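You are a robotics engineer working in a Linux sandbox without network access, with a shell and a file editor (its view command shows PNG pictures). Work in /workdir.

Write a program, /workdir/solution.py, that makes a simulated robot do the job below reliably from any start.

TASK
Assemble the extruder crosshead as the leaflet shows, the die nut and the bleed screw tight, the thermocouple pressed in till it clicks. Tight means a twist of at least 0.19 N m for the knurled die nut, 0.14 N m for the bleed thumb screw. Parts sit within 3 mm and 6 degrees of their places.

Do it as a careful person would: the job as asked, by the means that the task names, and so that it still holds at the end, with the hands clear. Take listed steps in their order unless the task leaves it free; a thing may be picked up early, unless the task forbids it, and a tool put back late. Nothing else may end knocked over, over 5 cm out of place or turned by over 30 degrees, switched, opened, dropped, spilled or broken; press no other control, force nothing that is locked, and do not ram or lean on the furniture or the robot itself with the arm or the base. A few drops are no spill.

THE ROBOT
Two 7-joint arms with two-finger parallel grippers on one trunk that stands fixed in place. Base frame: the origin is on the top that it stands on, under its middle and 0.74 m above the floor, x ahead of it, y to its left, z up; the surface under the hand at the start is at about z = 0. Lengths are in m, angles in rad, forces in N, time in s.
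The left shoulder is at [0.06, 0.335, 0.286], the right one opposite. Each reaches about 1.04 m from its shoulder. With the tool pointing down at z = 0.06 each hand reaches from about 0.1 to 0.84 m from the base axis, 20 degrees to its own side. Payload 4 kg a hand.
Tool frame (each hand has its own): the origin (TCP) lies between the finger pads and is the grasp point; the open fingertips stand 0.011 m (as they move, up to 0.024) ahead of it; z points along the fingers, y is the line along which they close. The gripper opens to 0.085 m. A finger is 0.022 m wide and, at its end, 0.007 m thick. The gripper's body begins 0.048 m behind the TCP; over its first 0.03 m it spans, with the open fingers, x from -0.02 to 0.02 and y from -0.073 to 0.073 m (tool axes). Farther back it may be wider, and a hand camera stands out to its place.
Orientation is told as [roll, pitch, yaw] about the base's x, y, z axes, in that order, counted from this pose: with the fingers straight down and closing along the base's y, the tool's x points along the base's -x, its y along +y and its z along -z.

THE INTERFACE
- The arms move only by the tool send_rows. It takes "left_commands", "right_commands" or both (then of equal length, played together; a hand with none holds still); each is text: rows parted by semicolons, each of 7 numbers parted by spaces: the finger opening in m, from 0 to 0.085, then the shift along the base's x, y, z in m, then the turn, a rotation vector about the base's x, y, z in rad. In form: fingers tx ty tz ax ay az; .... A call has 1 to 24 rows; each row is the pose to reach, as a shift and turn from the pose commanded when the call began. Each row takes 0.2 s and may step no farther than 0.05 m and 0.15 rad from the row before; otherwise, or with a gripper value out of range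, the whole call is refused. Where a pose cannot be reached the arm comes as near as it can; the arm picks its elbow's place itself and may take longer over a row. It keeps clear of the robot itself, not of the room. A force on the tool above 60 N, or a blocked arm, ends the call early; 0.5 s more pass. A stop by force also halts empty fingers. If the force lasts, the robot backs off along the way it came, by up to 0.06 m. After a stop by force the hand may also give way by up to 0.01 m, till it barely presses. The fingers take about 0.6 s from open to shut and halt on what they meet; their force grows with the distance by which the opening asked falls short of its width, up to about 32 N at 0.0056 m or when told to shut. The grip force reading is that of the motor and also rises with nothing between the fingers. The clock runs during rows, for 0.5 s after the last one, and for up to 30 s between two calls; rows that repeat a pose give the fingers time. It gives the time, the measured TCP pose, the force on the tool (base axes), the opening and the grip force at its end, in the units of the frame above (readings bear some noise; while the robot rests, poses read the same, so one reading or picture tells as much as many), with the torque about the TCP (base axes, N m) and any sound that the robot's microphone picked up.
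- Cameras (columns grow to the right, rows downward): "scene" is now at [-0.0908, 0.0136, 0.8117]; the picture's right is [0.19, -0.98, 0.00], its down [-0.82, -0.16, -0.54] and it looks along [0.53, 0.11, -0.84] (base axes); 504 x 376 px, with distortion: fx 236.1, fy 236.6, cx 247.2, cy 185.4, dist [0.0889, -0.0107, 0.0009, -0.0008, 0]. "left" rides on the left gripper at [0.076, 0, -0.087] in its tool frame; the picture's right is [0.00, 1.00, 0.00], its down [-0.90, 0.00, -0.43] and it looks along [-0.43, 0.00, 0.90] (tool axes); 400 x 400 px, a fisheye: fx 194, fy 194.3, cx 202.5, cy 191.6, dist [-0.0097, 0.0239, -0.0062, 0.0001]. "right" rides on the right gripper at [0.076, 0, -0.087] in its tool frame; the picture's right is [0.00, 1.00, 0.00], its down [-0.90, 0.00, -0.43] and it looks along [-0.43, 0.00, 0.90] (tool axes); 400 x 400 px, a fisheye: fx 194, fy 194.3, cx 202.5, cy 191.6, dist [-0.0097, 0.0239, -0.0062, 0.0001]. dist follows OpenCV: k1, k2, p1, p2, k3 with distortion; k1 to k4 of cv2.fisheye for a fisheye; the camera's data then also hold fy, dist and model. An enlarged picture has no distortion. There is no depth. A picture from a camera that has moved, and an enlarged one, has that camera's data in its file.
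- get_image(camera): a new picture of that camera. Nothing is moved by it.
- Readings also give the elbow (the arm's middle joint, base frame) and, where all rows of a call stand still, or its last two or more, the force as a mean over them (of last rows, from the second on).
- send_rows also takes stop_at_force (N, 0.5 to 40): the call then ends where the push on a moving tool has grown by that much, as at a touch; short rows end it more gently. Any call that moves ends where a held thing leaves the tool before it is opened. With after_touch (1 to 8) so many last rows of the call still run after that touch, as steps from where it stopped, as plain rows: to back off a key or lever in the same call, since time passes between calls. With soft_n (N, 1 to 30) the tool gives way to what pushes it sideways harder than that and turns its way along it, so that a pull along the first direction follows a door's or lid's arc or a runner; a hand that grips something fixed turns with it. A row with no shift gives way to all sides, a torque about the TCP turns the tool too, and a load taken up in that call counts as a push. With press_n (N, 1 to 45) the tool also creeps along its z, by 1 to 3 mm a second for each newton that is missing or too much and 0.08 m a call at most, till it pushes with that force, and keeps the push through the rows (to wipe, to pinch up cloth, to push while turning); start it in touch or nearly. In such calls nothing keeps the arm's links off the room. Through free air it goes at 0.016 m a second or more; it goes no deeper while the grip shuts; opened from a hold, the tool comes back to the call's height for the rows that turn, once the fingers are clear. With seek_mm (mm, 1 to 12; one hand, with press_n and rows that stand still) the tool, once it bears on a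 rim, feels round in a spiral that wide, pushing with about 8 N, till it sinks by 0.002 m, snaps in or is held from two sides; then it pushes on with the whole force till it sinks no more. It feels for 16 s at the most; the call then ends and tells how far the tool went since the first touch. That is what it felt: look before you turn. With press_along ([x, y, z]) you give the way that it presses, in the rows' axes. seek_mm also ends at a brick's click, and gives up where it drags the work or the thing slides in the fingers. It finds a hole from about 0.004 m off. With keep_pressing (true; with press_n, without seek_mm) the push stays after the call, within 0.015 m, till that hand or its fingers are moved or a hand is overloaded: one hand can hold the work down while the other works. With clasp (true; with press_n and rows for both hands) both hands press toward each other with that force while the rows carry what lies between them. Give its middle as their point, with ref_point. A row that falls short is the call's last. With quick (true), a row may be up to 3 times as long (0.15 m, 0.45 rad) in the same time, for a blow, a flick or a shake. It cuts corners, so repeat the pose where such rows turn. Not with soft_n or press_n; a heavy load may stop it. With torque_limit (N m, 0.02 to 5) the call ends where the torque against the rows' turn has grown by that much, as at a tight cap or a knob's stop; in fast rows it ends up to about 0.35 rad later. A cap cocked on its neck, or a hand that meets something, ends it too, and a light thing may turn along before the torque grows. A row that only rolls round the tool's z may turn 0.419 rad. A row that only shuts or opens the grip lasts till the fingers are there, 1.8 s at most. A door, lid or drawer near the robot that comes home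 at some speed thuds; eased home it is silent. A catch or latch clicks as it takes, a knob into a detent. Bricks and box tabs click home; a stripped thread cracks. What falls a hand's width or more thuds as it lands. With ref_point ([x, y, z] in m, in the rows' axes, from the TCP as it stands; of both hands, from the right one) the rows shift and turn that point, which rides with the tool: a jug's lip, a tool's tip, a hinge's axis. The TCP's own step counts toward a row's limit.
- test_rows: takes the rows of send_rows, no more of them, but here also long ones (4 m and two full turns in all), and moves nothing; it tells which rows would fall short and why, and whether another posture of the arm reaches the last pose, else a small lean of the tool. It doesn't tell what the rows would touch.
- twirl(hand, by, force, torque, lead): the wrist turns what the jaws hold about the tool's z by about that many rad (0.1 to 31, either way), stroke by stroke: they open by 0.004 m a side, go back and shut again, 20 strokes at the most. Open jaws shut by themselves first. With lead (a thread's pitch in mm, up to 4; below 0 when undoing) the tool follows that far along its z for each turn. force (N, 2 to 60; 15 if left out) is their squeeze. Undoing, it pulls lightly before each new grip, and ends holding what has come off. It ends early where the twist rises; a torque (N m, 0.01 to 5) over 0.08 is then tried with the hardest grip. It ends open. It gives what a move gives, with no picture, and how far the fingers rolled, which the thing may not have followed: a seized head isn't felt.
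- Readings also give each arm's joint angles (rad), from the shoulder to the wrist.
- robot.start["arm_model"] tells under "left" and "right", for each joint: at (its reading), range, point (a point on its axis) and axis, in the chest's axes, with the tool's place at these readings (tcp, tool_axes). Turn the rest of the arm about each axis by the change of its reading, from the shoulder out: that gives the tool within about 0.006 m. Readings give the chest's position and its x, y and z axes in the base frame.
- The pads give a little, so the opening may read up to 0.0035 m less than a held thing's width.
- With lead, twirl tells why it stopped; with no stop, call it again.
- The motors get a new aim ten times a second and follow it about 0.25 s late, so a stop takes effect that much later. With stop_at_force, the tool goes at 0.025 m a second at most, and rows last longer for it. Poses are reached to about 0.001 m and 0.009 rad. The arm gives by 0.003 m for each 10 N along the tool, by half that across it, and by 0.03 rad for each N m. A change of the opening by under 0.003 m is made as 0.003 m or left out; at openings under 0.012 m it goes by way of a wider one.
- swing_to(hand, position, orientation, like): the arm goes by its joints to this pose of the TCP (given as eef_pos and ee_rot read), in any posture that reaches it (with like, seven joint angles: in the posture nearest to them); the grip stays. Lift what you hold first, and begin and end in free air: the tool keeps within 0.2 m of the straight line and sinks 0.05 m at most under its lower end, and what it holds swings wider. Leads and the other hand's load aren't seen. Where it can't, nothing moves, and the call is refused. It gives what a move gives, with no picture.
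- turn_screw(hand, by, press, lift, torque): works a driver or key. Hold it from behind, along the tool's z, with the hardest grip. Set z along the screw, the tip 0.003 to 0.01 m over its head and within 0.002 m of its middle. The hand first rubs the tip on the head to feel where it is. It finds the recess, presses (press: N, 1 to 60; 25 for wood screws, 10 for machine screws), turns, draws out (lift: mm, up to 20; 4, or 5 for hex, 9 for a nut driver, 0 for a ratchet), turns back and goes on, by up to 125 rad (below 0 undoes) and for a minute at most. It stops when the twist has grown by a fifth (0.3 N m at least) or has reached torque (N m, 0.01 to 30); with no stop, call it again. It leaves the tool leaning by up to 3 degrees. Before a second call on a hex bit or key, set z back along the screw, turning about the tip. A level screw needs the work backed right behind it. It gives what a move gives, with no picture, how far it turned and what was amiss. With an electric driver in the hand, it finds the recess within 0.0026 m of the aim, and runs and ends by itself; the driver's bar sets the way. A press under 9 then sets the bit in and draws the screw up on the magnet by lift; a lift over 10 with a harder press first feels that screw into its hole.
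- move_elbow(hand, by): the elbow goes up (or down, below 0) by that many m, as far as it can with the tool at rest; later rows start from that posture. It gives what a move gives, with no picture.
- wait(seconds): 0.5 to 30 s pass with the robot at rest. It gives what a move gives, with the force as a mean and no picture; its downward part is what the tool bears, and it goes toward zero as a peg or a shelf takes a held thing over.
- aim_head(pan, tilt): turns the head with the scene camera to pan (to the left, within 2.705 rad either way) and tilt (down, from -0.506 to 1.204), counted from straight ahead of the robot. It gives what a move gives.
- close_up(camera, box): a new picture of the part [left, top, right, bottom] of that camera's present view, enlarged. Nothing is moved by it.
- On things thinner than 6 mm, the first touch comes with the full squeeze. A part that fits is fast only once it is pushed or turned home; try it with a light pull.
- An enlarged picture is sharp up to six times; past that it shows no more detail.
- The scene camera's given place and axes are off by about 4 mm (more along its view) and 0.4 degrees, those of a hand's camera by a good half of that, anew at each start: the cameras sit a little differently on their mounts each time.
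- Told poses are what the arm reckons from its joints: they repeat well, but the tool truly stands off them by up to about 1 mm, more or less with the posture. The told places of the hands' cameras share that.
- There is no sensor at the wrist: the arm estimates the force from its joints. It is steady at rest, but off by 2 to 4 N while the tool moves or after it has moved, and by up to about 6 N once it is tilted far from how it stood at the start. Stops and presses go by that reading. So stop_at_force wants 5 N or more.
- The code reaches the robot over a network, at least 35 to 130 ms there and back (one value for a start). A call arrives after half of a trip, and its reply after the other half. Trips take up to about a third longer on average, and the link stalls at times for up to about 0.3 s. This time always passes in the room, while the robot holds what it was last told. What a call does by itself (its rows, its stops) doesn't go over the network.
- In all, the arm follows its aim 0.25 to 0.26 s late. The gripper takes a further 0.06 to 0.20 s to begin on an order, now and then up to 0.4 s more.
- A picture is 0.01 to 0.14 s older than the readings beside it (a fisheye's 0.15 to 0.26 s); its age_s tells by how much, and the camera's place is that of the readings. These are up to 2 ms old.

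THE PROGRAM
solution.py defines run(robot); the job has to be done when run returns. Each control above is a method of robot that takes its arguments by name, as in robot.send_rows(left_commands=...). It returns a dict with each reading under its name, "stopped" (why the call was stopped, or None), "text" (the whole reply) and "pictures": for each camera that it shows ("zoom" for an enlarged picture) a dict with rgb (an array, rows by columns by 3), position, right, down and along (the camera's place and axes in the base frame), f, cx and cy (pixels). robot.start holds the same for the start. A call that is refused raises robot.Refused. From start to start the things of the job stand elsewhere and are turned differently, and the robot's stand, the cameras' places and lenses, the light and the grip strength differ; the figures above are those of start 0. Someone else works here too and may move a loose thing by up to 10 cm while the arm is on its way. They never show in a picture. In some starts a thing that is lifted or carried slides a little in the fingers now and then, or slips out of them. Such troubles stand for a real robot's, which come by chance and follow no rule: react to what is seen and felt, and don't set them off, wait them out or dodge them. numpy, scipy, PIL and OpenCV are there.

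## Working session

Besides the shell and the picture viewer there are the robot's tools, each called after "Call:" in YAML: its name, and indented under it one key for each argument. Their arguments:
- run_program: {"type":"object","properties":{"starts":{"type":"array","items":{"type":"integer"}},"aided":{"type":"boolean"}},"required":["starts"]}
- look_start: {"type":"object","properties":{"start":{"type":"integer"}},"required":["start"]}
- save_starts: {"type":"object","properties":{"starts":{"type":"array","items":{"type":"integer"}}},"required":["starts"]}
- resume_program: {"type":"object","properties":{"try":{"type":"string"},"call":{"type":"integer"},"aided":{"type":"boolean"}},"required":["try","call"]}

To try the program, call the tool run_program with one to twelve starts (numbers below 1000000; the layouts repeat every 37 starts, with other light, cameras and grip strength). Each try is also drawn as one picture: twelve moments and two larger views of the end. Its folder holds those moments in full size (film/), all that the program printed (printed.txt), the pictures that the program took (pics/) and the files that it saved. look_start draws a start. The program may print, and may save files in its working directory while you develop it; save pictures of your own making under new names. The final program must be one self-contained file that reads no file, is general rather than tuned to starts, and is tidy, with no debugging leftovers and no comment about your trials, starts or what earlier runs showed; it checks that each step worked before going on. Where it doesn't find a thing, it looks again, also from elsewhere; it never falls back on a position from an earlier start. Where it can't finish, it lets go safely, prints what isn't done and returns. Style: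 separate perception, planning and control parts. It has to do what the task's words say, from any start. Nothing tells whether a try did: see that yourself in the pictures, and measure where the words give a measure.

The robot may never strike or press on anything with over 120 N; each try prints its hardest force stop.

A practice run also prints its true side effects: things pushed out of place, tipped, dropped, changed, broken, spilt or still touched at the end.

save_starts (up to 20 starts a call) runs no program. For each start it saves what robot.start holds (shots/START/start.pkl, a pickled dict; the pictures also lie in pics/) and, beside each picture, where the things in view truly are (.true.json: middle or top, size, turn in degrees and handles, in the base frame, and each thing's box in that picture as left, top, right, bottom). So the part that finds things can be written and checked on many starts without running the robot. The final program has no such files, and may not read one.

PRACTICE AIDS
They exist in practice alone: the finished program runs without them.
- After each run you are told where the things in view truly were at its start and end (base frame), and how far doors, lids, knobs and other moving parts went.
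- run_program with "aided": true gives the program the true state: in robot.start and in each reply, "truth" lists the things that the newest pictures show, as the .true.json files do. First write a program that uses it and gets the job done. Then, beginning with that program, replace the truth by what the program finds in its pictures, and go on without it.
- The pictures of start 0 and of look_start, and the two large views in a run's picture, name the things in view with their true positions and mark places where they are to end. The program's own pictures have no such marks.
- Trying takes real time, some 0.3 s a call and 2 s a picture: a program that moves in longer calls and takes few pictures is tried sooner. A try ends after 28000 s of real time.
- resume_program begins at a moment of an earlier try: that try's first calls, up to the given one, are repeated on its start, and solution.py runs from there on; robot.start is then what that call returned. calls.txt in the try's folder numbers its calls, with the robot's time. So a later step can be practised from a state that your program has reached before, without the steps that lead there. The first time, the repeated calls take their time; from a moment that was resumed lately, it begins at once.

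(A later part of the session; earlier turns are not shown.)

```bash
cd /workdir; cat src/p7_control.py
```

```text
# ======================================================================================
# Control: the robot's moves and readings
# ======================================================================================

class Rig:
    """The robot's controls, with its latest readings."""

    def __init__(self, robot):
        self.robot, self.readings = robot, dict(robot.start)
        self.lenses = dict(robot.start["pictures"])
        self.arms = {hand: Arm(robot.start["arm_model"][hand], np.array(robot.start["chest position"]))
                     for hand in HANDS}
        self.asked = {hand: WIDEST for hand in HANDS}
        self.mounts = {camera: np.eye(4) for camera in self.lenses}
        self.clicks = 0     # how many have been heard

    def call(self, name, **arguments):
        try:
            reply = getattr(self.robot, name)(**arguments)
        except self.robot.Refused as refusal:
            raise Refusal(f"{name} was refused: {refusal}") from refusal
        self.readings.update(reply)
        self.clicks += any(line.startswith("heard") and ("snap" in line or "click" in line)
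                           for line in reply["text"].splitlines())
        return reply

    @property
    def joints(self):
        return {hand: np.array(self.readings[f"{hand}_joint angles"]) for hand in HANDS}

    def tool(self, hand):
        axes = Rotation.from_euler("xyz", self.readings[f"{hand}_ee_rot"]).as_matrix() @ FINGERS_DOWN
        return frame(self.readings[f"{hand}_eef_pos"], axes)

    def width(self, hand):
        return self.readings[f"{hand}_width"]

    def bodies(self):
        """The robot as it stands."""
        return [TRUNK, *(body for hand in HANDS for body in self.arms[hand].bodies(self.joints[hand], self.width(hand)))]

    def send(self, hand, steps, **options):
        """Sends rows, given as shifts and turns, with the opening last asked."""
        rows = "; ".join(" ".join(f"{value:.5f}" for value in (self.asked[hand], *step)) for step in steps)
        return self.call("send_rows", **{f"{hand}_commands": rows}, **options)

    def move(self, hand, *poses, stride=0.025, rest=0, **options):
        """Takes the tool straight through the poses, then rests for so many rows."""
        start, steps = self.tool(hand), [np.zeros(6)]
        for pose in poses:
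            change = np.r_[pose[:3, 3] - start[:3, 3], rotation_between(start, pose)] - steps[-1]
            count = int(max(np.linalg.norm(change[:3]) / stride, np.linalg.norm(change[3:]) / 0.13)) + 1
            steps += [steps[-1] + change * (k + 1) / count for k in range(count)]
        steps = steps[1:] + steps[-1:] * rest
        for first in range(0, len(steps), 24):
            reply = self.send(hand, np.array(steps[first:first + 24]) - (steps[first - 1] if first else 0), **options)
            if reply["stopped"]:
                break
        return reply

    def glide(self, hand, *poses, **options):
        """A move through free air."""
        stopped = self.move(hand, *poses, **options)["stopped"]
        if stopped:
            raise Trouble(f"the {hand} hand was stopped: {stopped}")
        if not alike(self.tool(hand), poses[-1], 8 * MM, 0.08):
            raise Trouble(f"the {hand} hand fell short of its aim")

    def stay(self, hand, rows, **options):
        return self.send(hand, np.zeros((rows, 6)), **options)

    def fingers(self, hand, opening):
        self.asked[hand] = opening
        self.stay(hand, 2)

    def twirl(self, hand, **arguments):
        reply = self.call("twirl", hand=hand, **arguments)
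        self.asked[hand] = min(self.width(hand), WIDEST)
        return reply

    def swing(self, hand, joints):
        """Takes the arm straight through its joints to a posture; whether the robot agreed to."""
        pose = self.arms[hand].tool_pose(joints)
        angles = Rotation.from_matrix(pose[:3, :3] @ FINGERS_DOWN).as_euler("xyz")
        try:
            reply = self.call("swing_to", hand=hand, position=pose[:3, 3].tolist(), orientation=angles.tolist(),
                              like=joints.tolist())
        except Refusal:
            return False
        if reply["stopped"]:
            raise Trouble(f"the {hand} arm was stopped on its way: {reply['stopped']}")
        return True

    def camera(self, name):
        """A view with that camera's lens and its present place, but no fresh picture."""
        view = View(self.lenses[name], self.mounts[name], self.bodies())
        if name in HANDS:
            view.pose = self.tool(name) @ HAND_CAMERA @ self.mounts[name]
        return view

    def aim_head(self, target):
        """Turns the head toward a point, and gives its whole view."""
        x, y, z = target - self.camera("scene").eye
        self.call("aim_head", pan=float(np.arctan2(y, x)), tilt=float(min(np.arctan2(-z, np.hypot(x, y)), 1.2)))
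        self.call("wait", seconds=0.5)
        self.lenses["scene"] = self.call("get_image", camera="scene")["pictures"]["scene"]
        return self.camera("scene")

    def close_up(self, name, target, span):
        """An enlarged picture that is about `span` wide at the target."""
        camera = self.camera(name)
        half = np.clip(span / camera.pixel_size(target) / 2, camera.size[0] / 12, camera.size[0] / 3)
        half = half * camera.size / camera.size[0]
        middle = np.clip(camera.project(target), half, camera.size - half)
        box = np.r_[middle - half, middle + half].round().astype(int).tolist()
        return View(self.call("close_up", camera=name, box=box)["pictures"]["zoom"], self.mounts[name], camera.robot)


class Pilot:
    """Takes the arms from place to place along planned routes."""

    def __init__(self, rig, planner):
        self.rig, self.planner = rig, planner
        self.at_work = HANDS[0]     # the hand that was last sent somewhere

    def travel(self, hand, goal, load=()):
        """Brings an arm into a posture; `load` are points of what it holds, in the tool frame."""
        rig, arm = self.rig, self.rig.arms[hand]
        points = np.vstack([hand_points(round(rig.width(hand) / MM)), *load])
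        lowest = placed(rig.tool(hand), points)[:, 2].min()
        if lowest < TALLEST:
            rig.glide(hand, shifted(rig.tool(hand), (TALLEST + 0.03 - lowest) * EZ))
        for _ in range(4):
            start = rig.joints[hand]
            if np.abs(goal - start).max() < 0.3 and alike(arm.tool_pose(goal), arm.tool_pose(start), 0.025, 0.05):
                return
            route = self.planner.space(hand, rig.joints[other(hand)]).route(start, goal, points)
            if not route:
                raise Trouble(f"the {hand} arm has no clear way")
            for posture in (piece for a, b in zip([start, *route], route) for piece in arm.strides(a, b)):
                if not rig.swing(hand, posture):
                    rig.glide(hand, *map(arm.tool_pose, np.linspace(rig.joints[hand], posture, 9)[1:]))
                if np.abs(posture - rig.joints[hand]).max() > 0.3:
                    break
        raise Trouble(f"the {hand} arm does not take the posture planned for it")

    def park(self, *hands):
        for hand in hands:
            self.travel(hand, self.planner.parked(hand, self.rig.joints))

    def go_to(self, hand, posture, tool, opening, load=()):
        """Brings a hand to rest at a tool pose and opening, with the other arm out of the way."""
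        self.park(other(hand))
        self.at_work = hand
        self.travel(hand, posture, load)
        self.rig.asked[hand] = opening
        self.rig.glide(hand, tool, rest=3)

    @contextmanager
    def down_at(self, hand, stop):
        """However the work at a stop ends, the hand goes back up as high as its hover."""
        try:
            yield
        except Trouble:
            self.planner.shunned.append(stop.tool)
            raise
        finally:
            self.rise(hand, stop)

    def rise(self, hand, stop):
        for _ in range(3):
            tool = self.rig.tool(hand)
            height = (stop.hover - tool)[:3, 3] @ stop.way
            steps = (shifted(tool, share * height * stop.way) for share in (0.05, 0.15, 1))
            if not self.rig.move(hand, *steps, rest=2)["stopped"]:
                return
        raise Trouble(f"the {hand} hand does not come up freely")


# ======================================================================================
# Control: handling the parts
# ======================================================================================

OVER_HEAD = 22 * MM * EZ    # from the grip on a screw or nut to where the pads are clear of it


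@dataclass(eq=False)
class Hold:
    """A part in a hand."""
    hand: str
    kind: Kind
    grip: Grip

    def part(self, tool):
        return Part(self.kind.shape, tool @ inverse(self.grip.pose), self.kind, quality=1.0)


class Handler:
    """Takes parts up, sets them down, and fits and fastens them, by sight and by touch."""

    def __init__(self, rig, pilot, planner, scene):
        self.rig, self.pilot, self.planner, self.scene, self.hold = rig, pilot, planner, scene, None

    def take(self, part, leg):
        """Grips a loose part and lifts it to the hover."""
        rig, hand, grip = self.rig, leg.hand, leg.grip
        part, pick = self.approach(part, leg)
        with self.pilot.down_at(hand, pick):
            rig.glide(hand, shifted(pick.tool, 0.045 * pick.way), rest=2)
            tool = grip.tool_at(self.pinpoint(hand, part), pick.tool)
            rig.move(hand, shifted(tool, 0.035 * pick.way), tool, stop_at_force=10)
            if not alike(tool, rig.tool(hand), 2.5 * MM, 0.1):
                raise Trouble(f"the fingers met something on their way to the {part.kind.name}")
            rig.fingers(hand, 0)
            width = rig.width(hand)
            self.scene.loose.remove(part)
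            if not (3 * MM if grip.rough else grip.width - 2.5 * MM) < width < grip.width + 2.5 * MM:
                rig.fingers(hand, grip.opening(TAKING_GAP) * MM)
                raise Trouble(f"the fingers shut to {width / MM:.1f} mm on the {part.kind.name}")
            self.hold = Hold(hand, part.kind, grip)

    def approach(self, part, leg):
        """Brings the open hand over a part; gives the part as it is seen from there, and the stop for it."""
        rig, hand, opening = self.rig, leg.hand, leg.grip.opening(TAKING_GAP) * MM
        self.pilot.go_to(hand, leg.pick.joints, leg.pick.hover, opening)
        part = self.scene.sighted(rig.close_up(hand, part.middle, 0.3), part)
        station = replace(self.planner.at_part(part, rig.joints), leeway=MM)
        picks = station.handiest(hand, leg.grip, rig.joints[hand], 4)
        if not picks:
            raise Trouble(f"the {part.kind.name} lies otherwise than it seemed from afar")
        self.pilot.go_to(hand, picks[0].joints, picks[0].hover, opening)
        return part, picks[0]

    def pinpoint(self, hand, part):
        """A part as it is measured from just over it; it has to be where it was thought to be."""
        found, support = self.scene.measure(self.rig.close_up(hand, part.middle, 0.04 + 2 * part.shape.radius), part)
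        if support < 0.3 or np.linalg.norm(found.middle - part.middle) > 5 * MM:
            self.scene.exchange(part, replace(part if support < 0.3 else found, grain=np.inf))
            raise Trouble(f"the {part.kind.name} is not where it was a moment ago")
        return found

    def holding(self):
        """Whether the part that was taken is still between the fingers."""
        if self.hold and self.rig.width(self.hold.hand) < 2 * MM:
            self.hold = None
        return bool(self.hold)

    def regard(self):
        """Measures how the held part sits in the fingers; gives the view and the part."""
        rig, hold = self.rig, self.hold
        if not self.holding():
            raise Trouble("the part has slipped out of the fingers")
        tool = rig.tool(hold.hand)
        part = hold.part(tool)
        view = rig.close_up(hold.hand, (part.middle + part.pose[:3, 3]) / 2, 0.1 + 1.5 * part.shape.radius)
        part, support = measure_held(view, part, tool, hold.grip.width, self.scene.fixed())
        if support < 0.25:
            raise Trouble(f"the {hold.kind.name} does not sit in the fingers as it was taken")
        hold.grip = Grip(inverse(part.pose) @ tool, hold.grip.width)
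        return view, part

    def carry_to(self, station):
        """Brings the held part to the hover of a station, and gives the stop there."""
        hand, kind, grip = self.hold.hand, self.hold.kind, self.hold.grip
        stops = replace(station, leeway=3 * MM).handiest(hand, grip, self.rig.joints[hand])
        if not stops:
            raise Trouble(f"the {kind.name} cannot be put down as it sits in the fingers")
        self.pilot.go_to(hand, stops[0].joints, stops[0].hover, 0, local(grip.pose, kind.shape.skin(6 * MM)))
        return stops[0]

    def release(self):
        self.rig.fingers(self.hold.hand, self.hold.grip.opening(LEAVING_GAP) * MM)
        self.hold = None

    def set_down(self, station):
        """Leaves the held part at a rest on the bench."""
        rig, hold = self.rig, self.hold
        stop = self.carry_to(station)
        if not hold.grip.rough:
            with suppress(Trouble):
                self.regard()
        if not self.holding():
            raise Trouble(f"the {hold.kind.name} has slipped out of the fingers")
        with self.pilot.down_at(hold.hand, stop):
            tool = hold.grip.tool_at(station.part, stop.tool)
            if not alike(tool, stop.tool, 0.02, 0.1):
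                tool = stop.tool
            rig.glide(hold.hand, shifted(tool, 0.04 * stop.way))
            rig.move(hold.hand, shifted(tool, 5 * MM * stop.way), shifted(tool, -8 * MM * EZ), stop_at_force=6)
            part = hold.part(rig.tool(hold.hand))
            self.scene.loose.append(part.moved(shifted(station.part.pose, (part.middle - station.part.middle) * (1, 1, 0))))
            self.release()

    def put_aside(self):
        """Sets down whatever is still held, on any free place."""
        if self.holding():
            rests = self.planner.at_rests(self.hold.kind, self.planner.spaces(self.rig.joints))
            for rest in sorted(rests, key=lambda rest: rest.leaning(self.hold.grip).min()):
                with suppress(Trouble):
                    self.set_down(rest)
                if not self.holding():
                    return
            self.let_go()

    def let_go(self):
        """Lowers the held part onto whatever is under it."""
        hand, tool = self.hold.hand, self.rig.tool(self.hold.hand)
        self.rig.move(hand, shifted(tool, -tool[2, 3] * EZ), stop_at_force=6)
        self.release()
        self.rig.glide(hand, tool)

    def insert(self, seat, station):
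        """Leaves the held part in its seat; each try comes at it from a little further round."""
        for _ in range(4):
            stop = self.carry_to(station)
            with self.pilot.down_at(self.hold.hand, stop):
                if self.lower(seat, stop) < (seat.thread + seat.mouth) / 2 * MM:
                    return self.release()
            self.planner.shunned.append(stop.tool)
        raise Trouble(f"the {seat.kind.name} does not go in")

    def aim(self, seat):
        """The tool's pose that has the held part at home, as both look from here."""
        view, part = self.regard()
        crosshead = measure_crosshead(view, self.scene.crosshead, [part, *self.scene.fitted.values()])
        return self.hold.grip.tool_at(seat.part(crosshead), self.rig.tool(self.hold.hand))

    def lower(self, seat, stop):
        """Lowers the held part till it bears, feeling for the hole if that is on a rim. Gives its height
        over home, which is infinite if the part has shifted too far in the fingers for this stop."""
        rig, hand = self.rig, self.hold.hand
        for ups, rest in (((seat.clear + 7,), 2), ((seat.clear + 5, -6), 0)):
            home = self.aim(seat)
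            if not alike(home, stop.tool, 8 * MM, 0.07):
                return np.inf
            rig.move(hand, *(shifted(home, up * MM * EZ) for up in ups), rest=rest, stop_at_force=8)
        if (rig.tool(hand) - home)[2, 3] > (seat.thread + 2) * MM and self.holding():
            rig.stay(hand, 3, press_n=10, seek_mm=4, press_along=[0, 0, -1])
        if not self.holding():
            raise Trouble(f"the {seat.kind.name} has slipped out of the fingers")
        return (rig.tool(hand) - home)[2, 3]

    def seated(self, hand, seat):
        """The part at a seat, and its height over home, as a hand's camera shows them."""
        view = self.rig.close_up(hand, seat.part(self.scene.crosshead).middle + 0.01 * EZ, 0.15)
        part, height = self.scene.seated(view, seat)
        if not part:
            raise Trouble(f"the {seat.kind.name} is not to be seen at its seat")
        return part, height

    def click_in(self, seat):
        """Pushes on a part with shut fingers; whether it clicked."""
        rig, grip, before = self.rig, pushing_grip(seat.kind), self.rig.clicks
        hand, stop = self.planner.from_above(self.scene.fitted[seat], grip, 0, rig.joints)
        self.pilot.go_to(hand, stop.joints, stop.hover, 0)
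        tool = grip.tool_at(upright(self.seated(hand, seat)[0]), stop.tool)
        with self.pilot.down_at(hand, stop):
            rig.glide(hand, shifted(tool, 8 * MM * EZ))
            rig.move(hand, shifted(tool, -10 * MM * EZ), stop_at_force=8)
            for force in (seat.push, 1.4 * seat.push, 1.8 * seat.push):
                if rig.clicks == before:
                    rig.stay(hand, 8, press_n=force)
        return rig.clicks > before

    def screw_in(self, seat):
        """Turns a part down its thread for as long as the arm's posture allows; whether it is tight."""
        rig, grip, heights, stalls = self.rig, turning_grip(seat.kind), [], 0
        hand, stop = self.planner.from_above(self.scene.fitted[seat], grip, STROKE, rig.joints)
        self.pilot.go_to(hand, stop.joints, stop.hover, grip.opening(TAKING_GAP) * MM)
        space = self.planner.space(hand, rig.joints[other(hand)], self.scene.fitted[seat])
        with self.pilot.down_at(hand, stop):
            rig.glide(hand, shifted(stop.tool, OVER_HEAD), rest=2)
            while True:
                part, height = self.seated(hand, seat)
                heights.append(height)
                tool = grip.tool_at(upright(part), stop.tool)
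                if stalls > 1 and height < 2.5 * MM:
                    return True
                if stalls > 1 or (len(heights) > 8 and heights[-9] - height < MM):
                    self.unscrew(hand, seat, tool, height)
                    raise Trouble(f"the {seat.kind.name} stays {height / MM:.1f} mm above its seat")
                if not space.rolls(rig.joints[hand], shifted(tool, OVER_HEAD), STROKE, 8 * MM)[0]:
                    return False
                rolled, stalled = self.stroke(hand, seat, tool)
                stalls = stalled * (1 + stalls * (rolled < 0.3))

    def stroke(self, hand, seat, tool):
        """One stroke of the wrist, from over a part and back there; how far it rolled, and whether it stalled."""
        rig, wound = self.rig, tool @ frame(axes=turn(EZ, -STROKE))
        rig.glide(hand, shifted(wound, OVER_HEAD))
        rig.move(hand, wound, stop_at_force=10)
        if not alike(wound, rig.tool(hand), 4 * MM, 0.1):
            raise Trouble(f"the fingers met something on their way to the {seat.kind.name}")
        reply = rig.twirl(hand, by=2 * STROKE, force=15, torque=seat.twist, lead=seat.lead)
        rig.glide(hand, shifted(rig.tool(hand), OVER_HEAD), shifted(tool, OVER_HEAD), rest=1)
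        return reply["fingers rolled"], "twist" in (reply["stopped"] or "")

    def unscrew(self, hand, seat, tool, height):
        """Backs a part off its thread, and counts it as loose again."""
        self.rig.move(hand, tool, stop_at_force=10)
        turns = max(seat.thread + 1 - height / MM, 1) / seat.lead
        self.rig.twirl(hand, by=-min(2 * np.pi * turns, 31), lead=-seat.lead)
        self.rig.fingers(hand, turning_grip(seat.kind).opening(TAKING_GAP) * MM)
        self.scene.loose.append(self.scene.fitted.pop(seat))
```

```bash
cd /workdir; cat src/p8_lookout.py src/p9_job.py dev/logx.py dev/rp.py
```

```text
# ======================================================================================
# The job: looking over the bench
# ======================================================================================

def find_bench(rig):
    """The scene with the crosshead roughly placed; the head looks round if it is not in view."""
    view = rig.camera("scene")
    for target in ((0.3, 0, 0), (0.3, 0.3, 0), (0.3, -0.3, 0), (0.7, 0, 0), None):
        crosshead = find_crosshead(view)
        if crosshead:
            return Scene(crosshead)
        if target:
            view = rig.aim_head(np.array(target))
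    raise Trouble("the crosshead is not to be seen")


class Lookout:
    """Takes the pictures that keep the scene up to date."""

    def __init__(self, rig, pilot, planner, scene):
        self.rig, self.pilot, self.planner, self.scene = rig, pilot, planner, scene

    def begin(self):
        """Places the leaflet and the crosshead, and with the crosshead finds how the cameras sit."""
        rig, scene = self.rig, self.scene
        self.pilot.park(*HANDS)
        self.place_leaflet(rig.aim_head(scene.crosshead.middle))
        views = {hand: taken for hand in HANDS
                 if (taken := list(self.views_round(hand, scene.crosshead.middle, 0.26, 0.28)))}
        if not views:
            raise Trouble("neither hand can get a view of the crosshead")
        scene.crosshead, mounts, support = calibrate(scene.crosshead, views)
        if support < 0.5:
            raise Trouble("the crosshead does not look as expected")
        self.pilot.park(*HANDS)
        view = rig.close_up("scene", (scene.crosshead.middle + scene.rack.middle) / 2, 0.7)
        rig.mounts.update(mounts, scene=head_mount(view, [scene.crosshead, scene.rack]))

    def place_leaflet(self, view):
        scene = self.scene
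        near = scene.leaflet.pose if scene.leaflet else scene.crosshead.pose @ frame((0, 0.29, 0))
        match = find_leaflet(view, near, [scene.crosshead, scene.rack, scene.wall])
        if match.quality > 0.5:
            scene.leaflet = match.body

    def views_round(self, hand, target, distance, span):
        """Close-ups of a place from up to three sides."""
        views = []
        for _ in range(3):
            outlooks = (outlook for outlook in self.planner.outlooks(hand, target, distance, self.rig.joints)
                        if all(angle_between(outlook.camera[:3, 0], view.pose[:3, 0]) > 1.5 for view in views))
            if not self.stand_at(hand, outlooks):
                return
            views.append(self.rig.close_up(hand, target, span))
            yield views[-1]

    def stand_at(self, hand, outlooks):
        """Takes a hand to the first of some outlooks that it can get to."""
        for outlook in islice(outlooks, 4):
            with suppress(Trouble):
                self.pilot.go_to(hand, outlook.joints, outlook.camera @ inverse(HAND_CAMERA), WIDEST)
                return True
        return False

    def survey(self):
        """Looks over the bench with the head, until nothing is missing."""
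        rig, scene = self.rig, self.scene
        self.pilot.park(*HANDS)
        self.place_leaflet(rig.aim_head(scene.crosshead.middle))
        todo, scene.seen[:] = scene.clear_in(rig.camera("scene")), False
        places = scene.places()
        while todo.any() and (scene.missing() or scene.remoteness()[todo].min() < 1):
            first = places[todo][scene.remoteness()[todo].argmin()]
            target = places[todo & (np.linalg.norm(places - first, axis=1) < 0.2)].mean(0) + 0.03 * EZ
            scene.update(rig.close_up("scene", target, 0.48))
            todo &= ~scene.seen & (np.linalg.norm(places - first, axis=1) > 0.05)

    def search(self, kinds, looks):
        """Looks with the hands where nothing has looked yet, while one of some kinds is missing."""
        scene, places = self.scene, self.scene.places()
        todo = Obstacles([scene.crosshead, scene.wall, *self.planner.stands]).distance(places + 5 * MM * EZ, 0.01) > 0
        for _ in range(looks):
            todo &= ~scene.seen
            if not todo.any() or not set(kinds) & set(scene.missing()):
                return
            around = np.linalg.norm(places[todo, None] - places[todo], axis=2) < 0.1
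            target = places[todo][(around @ np.exp(-scene.remoteness()[todo] ** 4 / 2)).argmax()]
            self.look_at(target + 0.03 * EZ)
            todo &= np.linalg.norm(places - target, axis=1) > 0.05

    def look_at(self, target):
        """Looks at a place from above with whichever hand is handier."""
        joints = self.rig.joints
        choices = [(hand, list(islice(self.planner.outlooks(hand, target, 0.3, joints), 4))) for hand in HANDS]
        for hand, outlooks in sorted(choices, key=lambda choice: choice[1][0].cost if choice[1] else np.inf):
            if self.stand_at(hand, outlooks):
                return self.scene.update(self.rig.close_up(hand, target, 0.36))

    def look_on_crosshead(self):
        """Looks for loose parts on top of the crosshead, where they are not sought otherwise."""
        self.scene.levels = LOW_LEVELS + HIGH_LEVELS
        self.look_at(self.scene.crosshead.middle + 0.03 * EZ)
        self.scene.levels = LOW_LEVELS

    def find(self, kind):
        """The loose parts of a kind; if none is known, it looks ever more thoroughly."""
        scene = self.scene
        if not scene.found(kind):
            scene.forget_doubtful()
            self.survey()
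            self.search([kind], 10)
        if not scene.found(kind):
            self.look_on_crosshead()
        if not scene.found(kind):
            scene.forget_doubtful()
            scene.seen[:] = False
            self.search([kind], 25)
        return scene.found(kind)


# ======================================================================================
# The job: the leaflet's steps
# ======================================================================================

ATTEMPTS = 16


class Job:
    """Does the steps in their order, each until it is seen, heard or felt to be done."""

    def __init__(self, rig, scene):
        self.rig, self.scene = rig, scene
        self.planner = Planner(rig.arms, scene)
        self.pilot = Pilot(rig, self.planner)
        self.lookout = Lookout(rig, self.pilot, self.planner, scene)
        self.handler = Handler(rig, self.pilot, self.planner, scene)

    def prepare(self):
        for _ in range(3):
            try:
                self.lookout.begin()
                return self.lookout.survey()
            except Trouble as trouble:
                print(f"Looking over the bench: {trouble}.")
        raise Trouble("the bench could not be measured")

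    def complete(self, seat):
        self.planner.shunned.clear()
        for _ in range(ATTEMPTS):
            try:
                if seat not in self.scene.fitted:
                    self.advance(seat)
                if seat in self.scene.fitted and self.fasten(seat):
                    return
            except Trouble as trouble:
                print(f"Fitting the {seat.kind.name}: {trouble}.")
                with suppress(Trouble):
                    self.recover(seat)
        raise Trouble(f"the {seat.kind.name} could not be fitted")

    def advance(self, seat):
        """Takes a part one leg of the way to its seat."""
        self.handler.put_aside()
        part, leg = self.next_leg(seat)
        self.handler.take(part, leg)
        if not leg.grip.rough:
            self.handler.regard()
        if leg.target.enclosed:
            self.handler.insert(seat, leg.target)
            self.confirm(seat)
        else:
            self.handler.set_down(leg.target)

    def next_leg(self, seat):
        """A part to take next and its leg: toward the seat, or else to where there is more room."""
        parts = self.lookout.find(seat.kind)
        if not parts:
            raise Trouble("it is nowhere to be seen")
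        parts.sort(key=lambda part: level_distance(part.middle, self.scene.crosshead.middle))
        for part in parts:
            if leg := self.planner.leg(part, seat, self.rig.joints):
                return part, leg
        for part in parts:
            if clearing := self.planner.clearing(part, seat, self.rig.joints):
                return clearing
        for part in parts:
            self.scene.loose.remove(part)
        self.lookout.look_at(parts[0].middle)
        raise Trouble("no way was found to grip it where it seems to lie")

    def confirm(self, seat, least=0.4):
        """Counts a part as fitted if it is seen at its seat; else it is loose again, or lost."""
        hand, target, astray = self.pilot.at_work, seat.part(self.scene.crosshead).middle + 0.01 * EZ, []
        self.scene.fitted.pop(seat, None)
        for view in chain([self.rig.close_up(hand, target, 0.15)], self.lookout.views_round(hand, target, 0.2, 0.15)):
            part, height = self.scene.seated(view, seat, least)
            if height < (seat.thread + 2) * MM:
                self.scene.fitted[seat] = part
                return
            astray += [part] * bool(part)
        self.scene.loose += astray[1:2]
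        raise Trouble("it does not sit in its place")

    def fasten(self, seat):
        """Does what a fitted part still needs; whether it is fast."""
        if seat.twist:
            return self.handler.screw_in(seat)
        return not seat.push or self.rig.clicks or self.handler.click_in(seat)

    def recover(self, seat):
        """Empties the hand, and looks for a part that went astray: at its seat and under the hand."""
        under = self.rig.tool(self.pilot.at_work)[:3, 3] * (1, 1, 0) + 0.02 * EZ
        self.handler.put_aside()
        at_seat = level_distance(under, seat.part(self.scene.crosshead).middle) < 0.04
        if seat in self.scene.fitted or (at_seat and seat.kind in self.scene.missing()):
            with suppress(Trouble):
                self.confirm(seat, 0.4 if seat in self.scene.fitted else 0.62)
        if seat.kind in self.scene.missing():
            self.lookout.look_at(under)

    def leave(self):
        """Lets go of what is held and takes the hands clear."""
        with suppress(Trouble):
            self.handler.put_aside()
        for hand in (self.pilot.at_work, other(self.pilot.at_work)):
            with suppress(Trouble):
                self.pilot.park(hand)


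def run(robot):
    rig, job, steps = Rig(robot), None, list(SEATS)
    try:
        job = Job(rig, find_bench(rig))
        job.prepare()
        while steps:
            job.complete(steps[0])
            steps.pop(0)
    except Trouble as trouble:
        print(f"Stopped: {trouble}. Not done: {', '.join(seat.kind.name for seat in steps)}.")
    finally:
        if job:
            job.leave()


# ---- dev logging
import time, pickle, traceback, resource
np.set_printoptions(precision=4,suppress=True,linewidth=200)
if 'REPLAY' not in globals():
    LOG=open('log.txt','w'); REC=open('replies.pkl','wb')
    def log(*a,_p=print): _p(*a,file=LOG,flush=True)
else: REC=None
_call=Rig.call; NC=[0]
def _slim(r):
    r=dict(r)
    if r.get('pictures'): r['pictures']={k:{a:b for a,b in p.items() if a!='rgb'} for k,p in r['pictures'].items()}
    return r
_init=Rig.__init__
def _init2(self,robot):
    if REC: pickle.dump(('start',{},_slim(robot.start)),REC); REC.flush()
    _init(self,robot)
Rig.__init__=_init2
def _logged(self,name,**k):
    h=k.get('hand') or ('left' if 'left_commands' in k else 'right' if 'right_commands' in k else None)
    opts={a:b for a,b in k.items() if a not in('left_commands','right_commands','hand','position','orientation','like')}
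    NC[0]+=1
    try: r=_call(self,name,**k)
    except Refusal as e:
        if REC: pickle.dump((name,k,str(e)),REC); REC.flush()
        NC[0]-=1; log('  #%d'%NC[0],name,h,'REFUSED',e,self.joints[h].round(2) if h else '',np.round(k.get('like',0),2)); raise
    if REC: pickle.dump((name,k,_slim(r)),REC); REC.flush()
    if h:
        extra=np.round(self.joints[h]-k['like'],2) if 'like' in k else self.joints[h].round(2)
        log('  #%d'%NC[0],'%.1f'%r['time_s'],name,h[0],opts or '',(self.tool(h)[:3,3]*1000).round(1),'w%.1f'%(self.width(h)*1000),'F',np.round(self.readings[h+'_wrist_force'],1),'q',extra)
        known=('time_s','left_','right_','chest','head','left j','right j')
        for l in r['text'].split('\n'):
            if l.strip() and not l.startswith(known): log('      |',l[:200])
    else: log('  #%d'%NC[0],name,opts)
    return r
Rig.call=_logged
def show(p): return '%s%s t%d q%.2f'%(p.kind.name.split()[-1][:4],(p.middle*1000).round().astype(int),np.degrees(np.arccos(np.clip(p.axis[2],-1,1))),p.quality)
_update=Scene.update
def _update2(self,view):
    a=list(self.loose); t=time.process_time(); _update(self,view)
    log('    update %.1fs'%(time.process_time()-t),'-',[show(p) for p in a if p not in self.loose],'+',[show(p) for p in self.loose if p not in a])
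Scene.update=_update2
_cal=calibrate
def calibrate(c,v):
    r=_cal(c,v); log('CAL',r[0].pose[:2,3],np.degrees(np.arctan2(r[0].pose[1,0],r[0].pose[0,0])).round(2),'was',c.pose[:2,3],{h:(len(v[h]),(m[:3,3]*1000).round(1),np.degrees(Rotation.from_matrix(m[:3,:3]).as_rotvec()).round(2)) for h,m in r[1].items()},r[2]); return r
_hm=head_mount
def head_mount(v,b):
    m=_hm(v,b); log('HEAD',(m[:3,3]*1000).round(1),np.degrees(Rotation.from_matrix(m[:3,:3]).as_rotvec()).round(2)); return m
def usage(): return 'cpu %.0fs mem %dMB'%(time.process_time(),resource.getrusage(resource.RUSAGE_SELF).ru_maxrss/1024)
def pd(a,b): d=inverse(a)@b; return '%s/%s'%((d[:3,3]*1000).round(1),np.degrees(Rotation.from_matrix(d[:3,:3]).as_rotvec()).round(1))
def wrap(owner,name,post=None,pre=None):
    f=globals()[name] if owner is None else getattr(owner,name)
    def g(*a,**k):
        if pre: log(pre(*a,**k))
        t=time.process_time(); r=f(*a,**k)
        if post: log('   ',name,'%.1fs'%(time.process_time()-t),post(r,*a,**k))
        return r
    if owner is None: globals()[name]=g
    else: setattr(owner,name,g)
def gs(g): return 'pitch %.0f w%.0f lvl %.0f'%(np.degrees(np.arccos(np.clip(-g.pose[2,2],-1,1))),g.width*1000,(g.pose[2,3]+tip_reach(g.width)*g.pose[2,2])*1000)
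def ls(l): return l and '%s %s lean %.0f cost %.1f to %s'%(l.hand,gs(l.grip),np.degrees(np.arccos(min(1,-l.pick.tool[2,2]))),l.cost,'seat' if l.target.enclosed else show(l.target.part))
wrap(None,'measure_held',lambda r,v,p,tool,w,s:'%s sup %.2f'%(pd(tool,r[0].pose@inverse(p.pose)@tool),r[1]))
wrap(None,'measure_crosshead',lambda r,v,c,s:pd(c.pose,r.pose))
wrap(None,'measure_seated',lambda r,v,p,s,h:'%s %s sup %.2f'%(p.kind.name,pd(p.pose,r[0].pose),r[1]))
wrap(Scene,'measure',lambda r,s,v,p:'%s %s sup %.2f'%(show(r[0]),pd(p.pose,r[0].pose),r[1]))
wrap(Planner,'leg',lambda r,s,p,seat,j:'%s %s'%(show(p),ls(r)))
wrap(Handler,'lower',lambda r,s,seat,stop:'%s %.1f'%(seat.kind.name,r*1000))
wrap(Planner,'clearing',lambda r,s,p,seat,j:r and '%s %s rough %s'%(show(r[0]),ls(r[1]),r[1].grip.rough))
wrap(Job,'complete',pre=lambda s,seat:'===== %s #%d %s'%(seat.kind.name,NC[0],usage()))
_print=print
def print(*a): log('PRINT',*a); _print('#%d'%NC[0],*a)
_run=run
def run(robot):
    try: _run(robot)
    except Exception: log(traceback.format_exc()); _print(traceback.format_exc()[-200:])
    _print(usage())
def dump_state(job):
    sc,h=job.scene,job.handler.hold
    pickle.dump(dict(X=sc.crosshead.pose,L=sc.leaflet and sc.leaflet.pose,seen=sc.seen,mounts=job.rig.mounts,loose=[(KINDS.index(p.kind),p.pose,p.grain,p.quality,p.floor) for p in sc.loose],
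        fitted=[(SEATS.index(s),p.pose) for s,p in sc.fitted.items()],hold=h and (h.hand,KINDS.index(h.kind),h.grip.pose,h.grip.width)),open('state_%d.pkl'%NC[0],'wb'))
JOB=[]; _ji=Job.__init__
def _ji2(s,*a): _ji(s,*a); JOB.append(s)
Job.__init__=_ji2
_cu=Rig.close_up
def _cu2(s,*a):
    v=_cu(s,*a)
    if REC and JOB: dump_state(JOB[0])
    return v
Rig.close_up=_cu2
"""recorded runs: Run(dir).view(n) etc."""
from pl import *
class Run:
    def __init__(s,name):
        s.d=rundir(name); f=open(s.d+'/replies.pkl','rb'); s.R=[]
        while 1:
            try: s.R.append(pickle.load(f))
            except EOFError: break
        s.calls=[r for r in s.R if isinstance(r[2],dict)]
        files=sorted(f for f in glob.glob(s.d+'/pics/*.png') if not os.path.basename(f).startswith('000')); s.files={}
        for i,(n,k,r) in enumerate(s.calls):
            if i and r.get('pictures'):
                for c in r['pictures']: s.files[i,c]=files.pop(0)
        S=s.calls[0][2]; s.arms={h:Arm(S['arm_model'][h],np.array(S['chest position'])) for h in HANDS}
    def reply(s,i):
        r=dict(s.calls[i][2]); r['pictures']={c:{**p,'rgb':np.ascontiguousarray(cv2.imread(s.files[i,c] if i else f'{s.d}/pics/000_{c}.png')[...,::-1])} for c,p in (r.get('pictures') or {}).items()}; return r
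    def rig(s,i):
        class R: start=s.reply(0)
        g=Rig(R)
        for n,k,r in s.calls[1:i+1]: g.readings.update(r)
        return g
    def state(s,i):
        fs=[(int(f.split('_')[-1][:-4]),f) for f in glob.glob(s.d+'/state_*.pkl')]; st=pickle.load(open(max(f for f in fs if f[0]<=i)[1],'rb'))
        mk=lambda k,P,g=np.inf,q=0,f=0.:Part(KINDS[k].shape,P,KINDS[k],f,g,q)
        sc=Scene(Body(CROSSHEAD,st['X'])); sc.leaflet=st['L'] is not None and Body(LEAFLET,st['L']) or None; sc.seen=st['seen']
        sc.loose=[mk(*p) for p in st['loose']]; sc.fitted={SEATS[k]:mk(KINDS.index(SEATS[k].kind),P) for k,P in st['fitted']}; sc.mounts=st['mounts']; sc.hold=st['hold']
        return sc,Planner(s.arms,sc),s.rig(i).joints
    def view(s,i):
        k=s.calls[i][1]; g=s.rig(i)
        try: m=s.state(i)[0].mounts[k['camera']]
        except ValueError: m=np.eye(4)
        return View(list(s.reply(i)['pictures'].values())[0],m,g.bodies())
    def truth(s,i): return [truepart(t) for t in s.calls[i][2].get('truth',[]) if t['name']!='leaflet']
def sheet(ims,cols=4,size=330,out='/workdir/pics/m.png'):
    ims=[cv2.resize(i,(size,size*i.shape[0]//i.shape[1]),interpolation=cv2.INTER_AREA) for i in ims]; h=max(i.shape[0] for i in ims)
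    ims=[np.pad(i,((0,h-i.shape[0]),(0,0),(0,0))) for i in ims]; ims+=[0*ims[0]]*(-len(ims)%cols)
    cv2.imwrite(out,np.vstack([np.hstack(ims[i:i+cols]) for i in range(0,len(ims),cols)]))
def label(im,t): im=np.ascontiguousarray(im); cv2.putText(im,str(t),(4,18),0,.6,(0,255,255),2); return im
def show(p): return '%s%s t%d q%.2f'%(p.kind.name.split()[-1][:4],(p.middle*1000).round().astype(int),np.degrees(np.arccos(np.clip(p.axis[2],-1,1))),p.quality)
if __name__=='__main__':
    r=Run(sys.argv[1]); sheet([label(r.view(int(i)).rgb[...,::-1],i) for i in sys.argv[2:]],min(4,len(sys.argv)-2))
```

```bash
cd /workdir; cat dev/strip.py; for n in 4 21; do echo == $n; grep -n "STRIP\|heard\|rolled\|twist" runs/013_start$n/log.txt | cut -c1-190 | tail -60; done
```

```text
_run2=run
def run(robot):
    _run2(robot); job=JOB[0]
    if len(job.scene.fitted)==13 and job.scene.crosshead.pose[0,3]>0.45 and abs(job.scene.crosshead.pose[1,3])<0.06:
        for seat in (SEATS[12],SEATS[6]):
            for f in (1.5,2.2,3.2):
                t=seat.twist; seat.twist=t*f; log('STRIP',seat.kind.name,seat.twist)
                try: job.handler.screw_in(seat)
                except Trouble as e: log('STRIPPED',e); break
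                finally: seat.twist=t
        job.leave()
== 4
386:      | fingers rolled: 3.142
395:      | fingers rolled: 3.142
404:      | fingers rolled: 3.142
413:      | fingers rolled: 3.142
422:      | fingers rolled: 3.142
431:      | fingers rolled: 2.496
433:      | stopped: the twist at the wrist rose to the torque asked for
441:      | fingers rolled: 0.017
443:      | stopped: the twist at the wrist rose to the torque asked for
658:      | fingers rolled: 3.142
667:      | fingers rolled: 3.142
676:      | fingers rolled: 3.142
685:      | fingers rolled: 3.142
694:      | fingers rolled: 3.142
703:      | fingers rolled: 3.142
712:      | fingers rolled: 3.142
721:      | fingers rolled: 2.496
723:      | stopped: the twist at the wrist rose to the torque asked for
731:      | fingers rolled: 0.017
733:      | stopped: the twist at the wrist rose to the torque asked for
740:STRIP die nut 0.405
750:      | fingers rolled: 0.017
752:      | stopped: the twist at the wrist rose to the torque asked for
760:      | fingers rolled: 0.017
762:      | stopped: the twist at the wrist rose to the torque asked for
768:STRIP die nut 0.5940000000000001
777:      | fingers rolled: 0.262
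779:      | stopped: the twist at the wrist rose to the torque asked for
787:      | fingers rolled: 0.0
789:      | stopped: the twist at the wrist rose to the torque asked for
795:STRIP die nut 0.8640000000000001
804:      | fingers rolled: 0.314
806:      | stopped: the twist at the wrist rose to the torque asked for
814:      | fingers rolled: 0.314
816:      | stopped: the twist at the wrist rose to the torque asked for
824:      | fingers rolled: 0.82
826:      | stopped: the twist at the wrist rose to the torque asked for
834:      | fingers rolled: 0.175
836:      | stopped: the twist at the wrist rose to the torque asked for
842:STRIP bleed screw 0.30000000000000004
852:      | fingers rolled: 0.0
854:      | stopped: the twist at the wrist rose to the torque asked for
862:      | fingers rolled: 0.0
864:      | stopped: the twist at the wrist rose to the torque asked for
870:STRIP bleed screw 0.44000000000000006
879:      | fingers rolled: 0.384
881:      | stopped: the twist at the wrist rose to the torque asked for
889:      | fingers rolled: 0.017
891:      | stopped: the twist at the wrist rose to the torque asked for
897:STRIP bleed screw 0.6400000000000001
906:      | fingers rolled: 3.142
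915:      | fingers rolled: 3.142
924:      | fingers rolled: 3.142
933:      | fingers rolled: 3.142
942:      | fingers rolled: 3.142
951:      | fingers rolled: 3.142
960:      | fingers rolled: 3.142
969:      | fingers rolled: 3.142
977:      | fingers rolled: -9.617
982:STRIPPED the bleed screw stays 0.2 mm above its seat
== 21
292:      | heard: snap
339:      | fingers rolled: 3.142
348:      | fingers rolled: 3.142
357:      | fingers rolled: 3.142
366:      | fingers rolled: 3.142
375:      | fingers rolled: 3.142
384:      | fingers rolled: 3.142
393:      | fingers rolled: 3.142
402:      | fingers rolled: 3.142
411:      | fingers rolled: 3.142
420:      | fingers rolled: 3.142
429:      | fingers rolled: 3.142
438:      | fingers rolled: 2.496
440:      | stopped: the twist at the wrist rose to the torque asked for
448:      | fingers rolled: 0.017
450:      | stopped: the twist at the wrist rose to the torque asked for
695:      | fingers rolled: 3.142
704:      | fingers rolled: 3.142
713:      | fingers rolled: 3.142
722:      | fingers rolled: 3.142
731:      | fingers rolled: 3.142
740:      | fingers rolled: 3.142
749:      | fingers rolled: 3.142
758:      | fingers rolled: 2.513
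760:      | stopped: the twist at the wrist rose to the torque asked for
768:      | fingers rolled: 0.017
770:      | stopped: the twist at the wrist rose to the torque asked for
777:STRIP die nut 0.405
787:      | fingers rolled: 0.017
789:      | stopped: the twist at the wrist rose to the torque asked for
797:      | fingers rolled: 0.035
799:      | stopped: the twist at the wrist rose to the torque asked for
805:STRIP die nut 0.5940000000000001
814:      | fingers rolled: 0.017
816:      | stopped: the twist at the wrist rose to the torque asked for
824:      | fingers rolled: 0.017
826:      | stopped: the twist at the wrist rose to the torque asked for
832:STRIP die nut 0.8640000000000001
841:      | fingers rolled: 1.518
843:      | stopped: the twist at the wrist rose to the torque asked for
851:      | fingers rolled: 0.646
853:      | stopped: the twist at the wrist rose to the torque asked for
861:      | fingers rolled: 0.646
863:      | stopped: the twist at the wrist rose to the torque asked for
871:      | fingers rolled: 0.646
873:      | stopped: the twist at the wrist rose to the torque asked for
881:      | fingers rolled: 0.646
883:      | stopped: the twist at the wrist rose to the torque asked for
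891:      | fingers rolled: 3.142
900:      | fingers rolled: 1.309
902:      | stopped: the twist at the wrist rose to the torque asked for
910:      | fingers rolled: 1.309
912:      | stopped: the twist at the wrist rose to the torque asked for
919:      | fingers rolled: -15.882
923:STRIPPED the die nut stays -0.4 mm above its seat
924:STRIP bleed screw 0.30000000000000004
925:STRIPPED neither hand can get over the bleed screw
```

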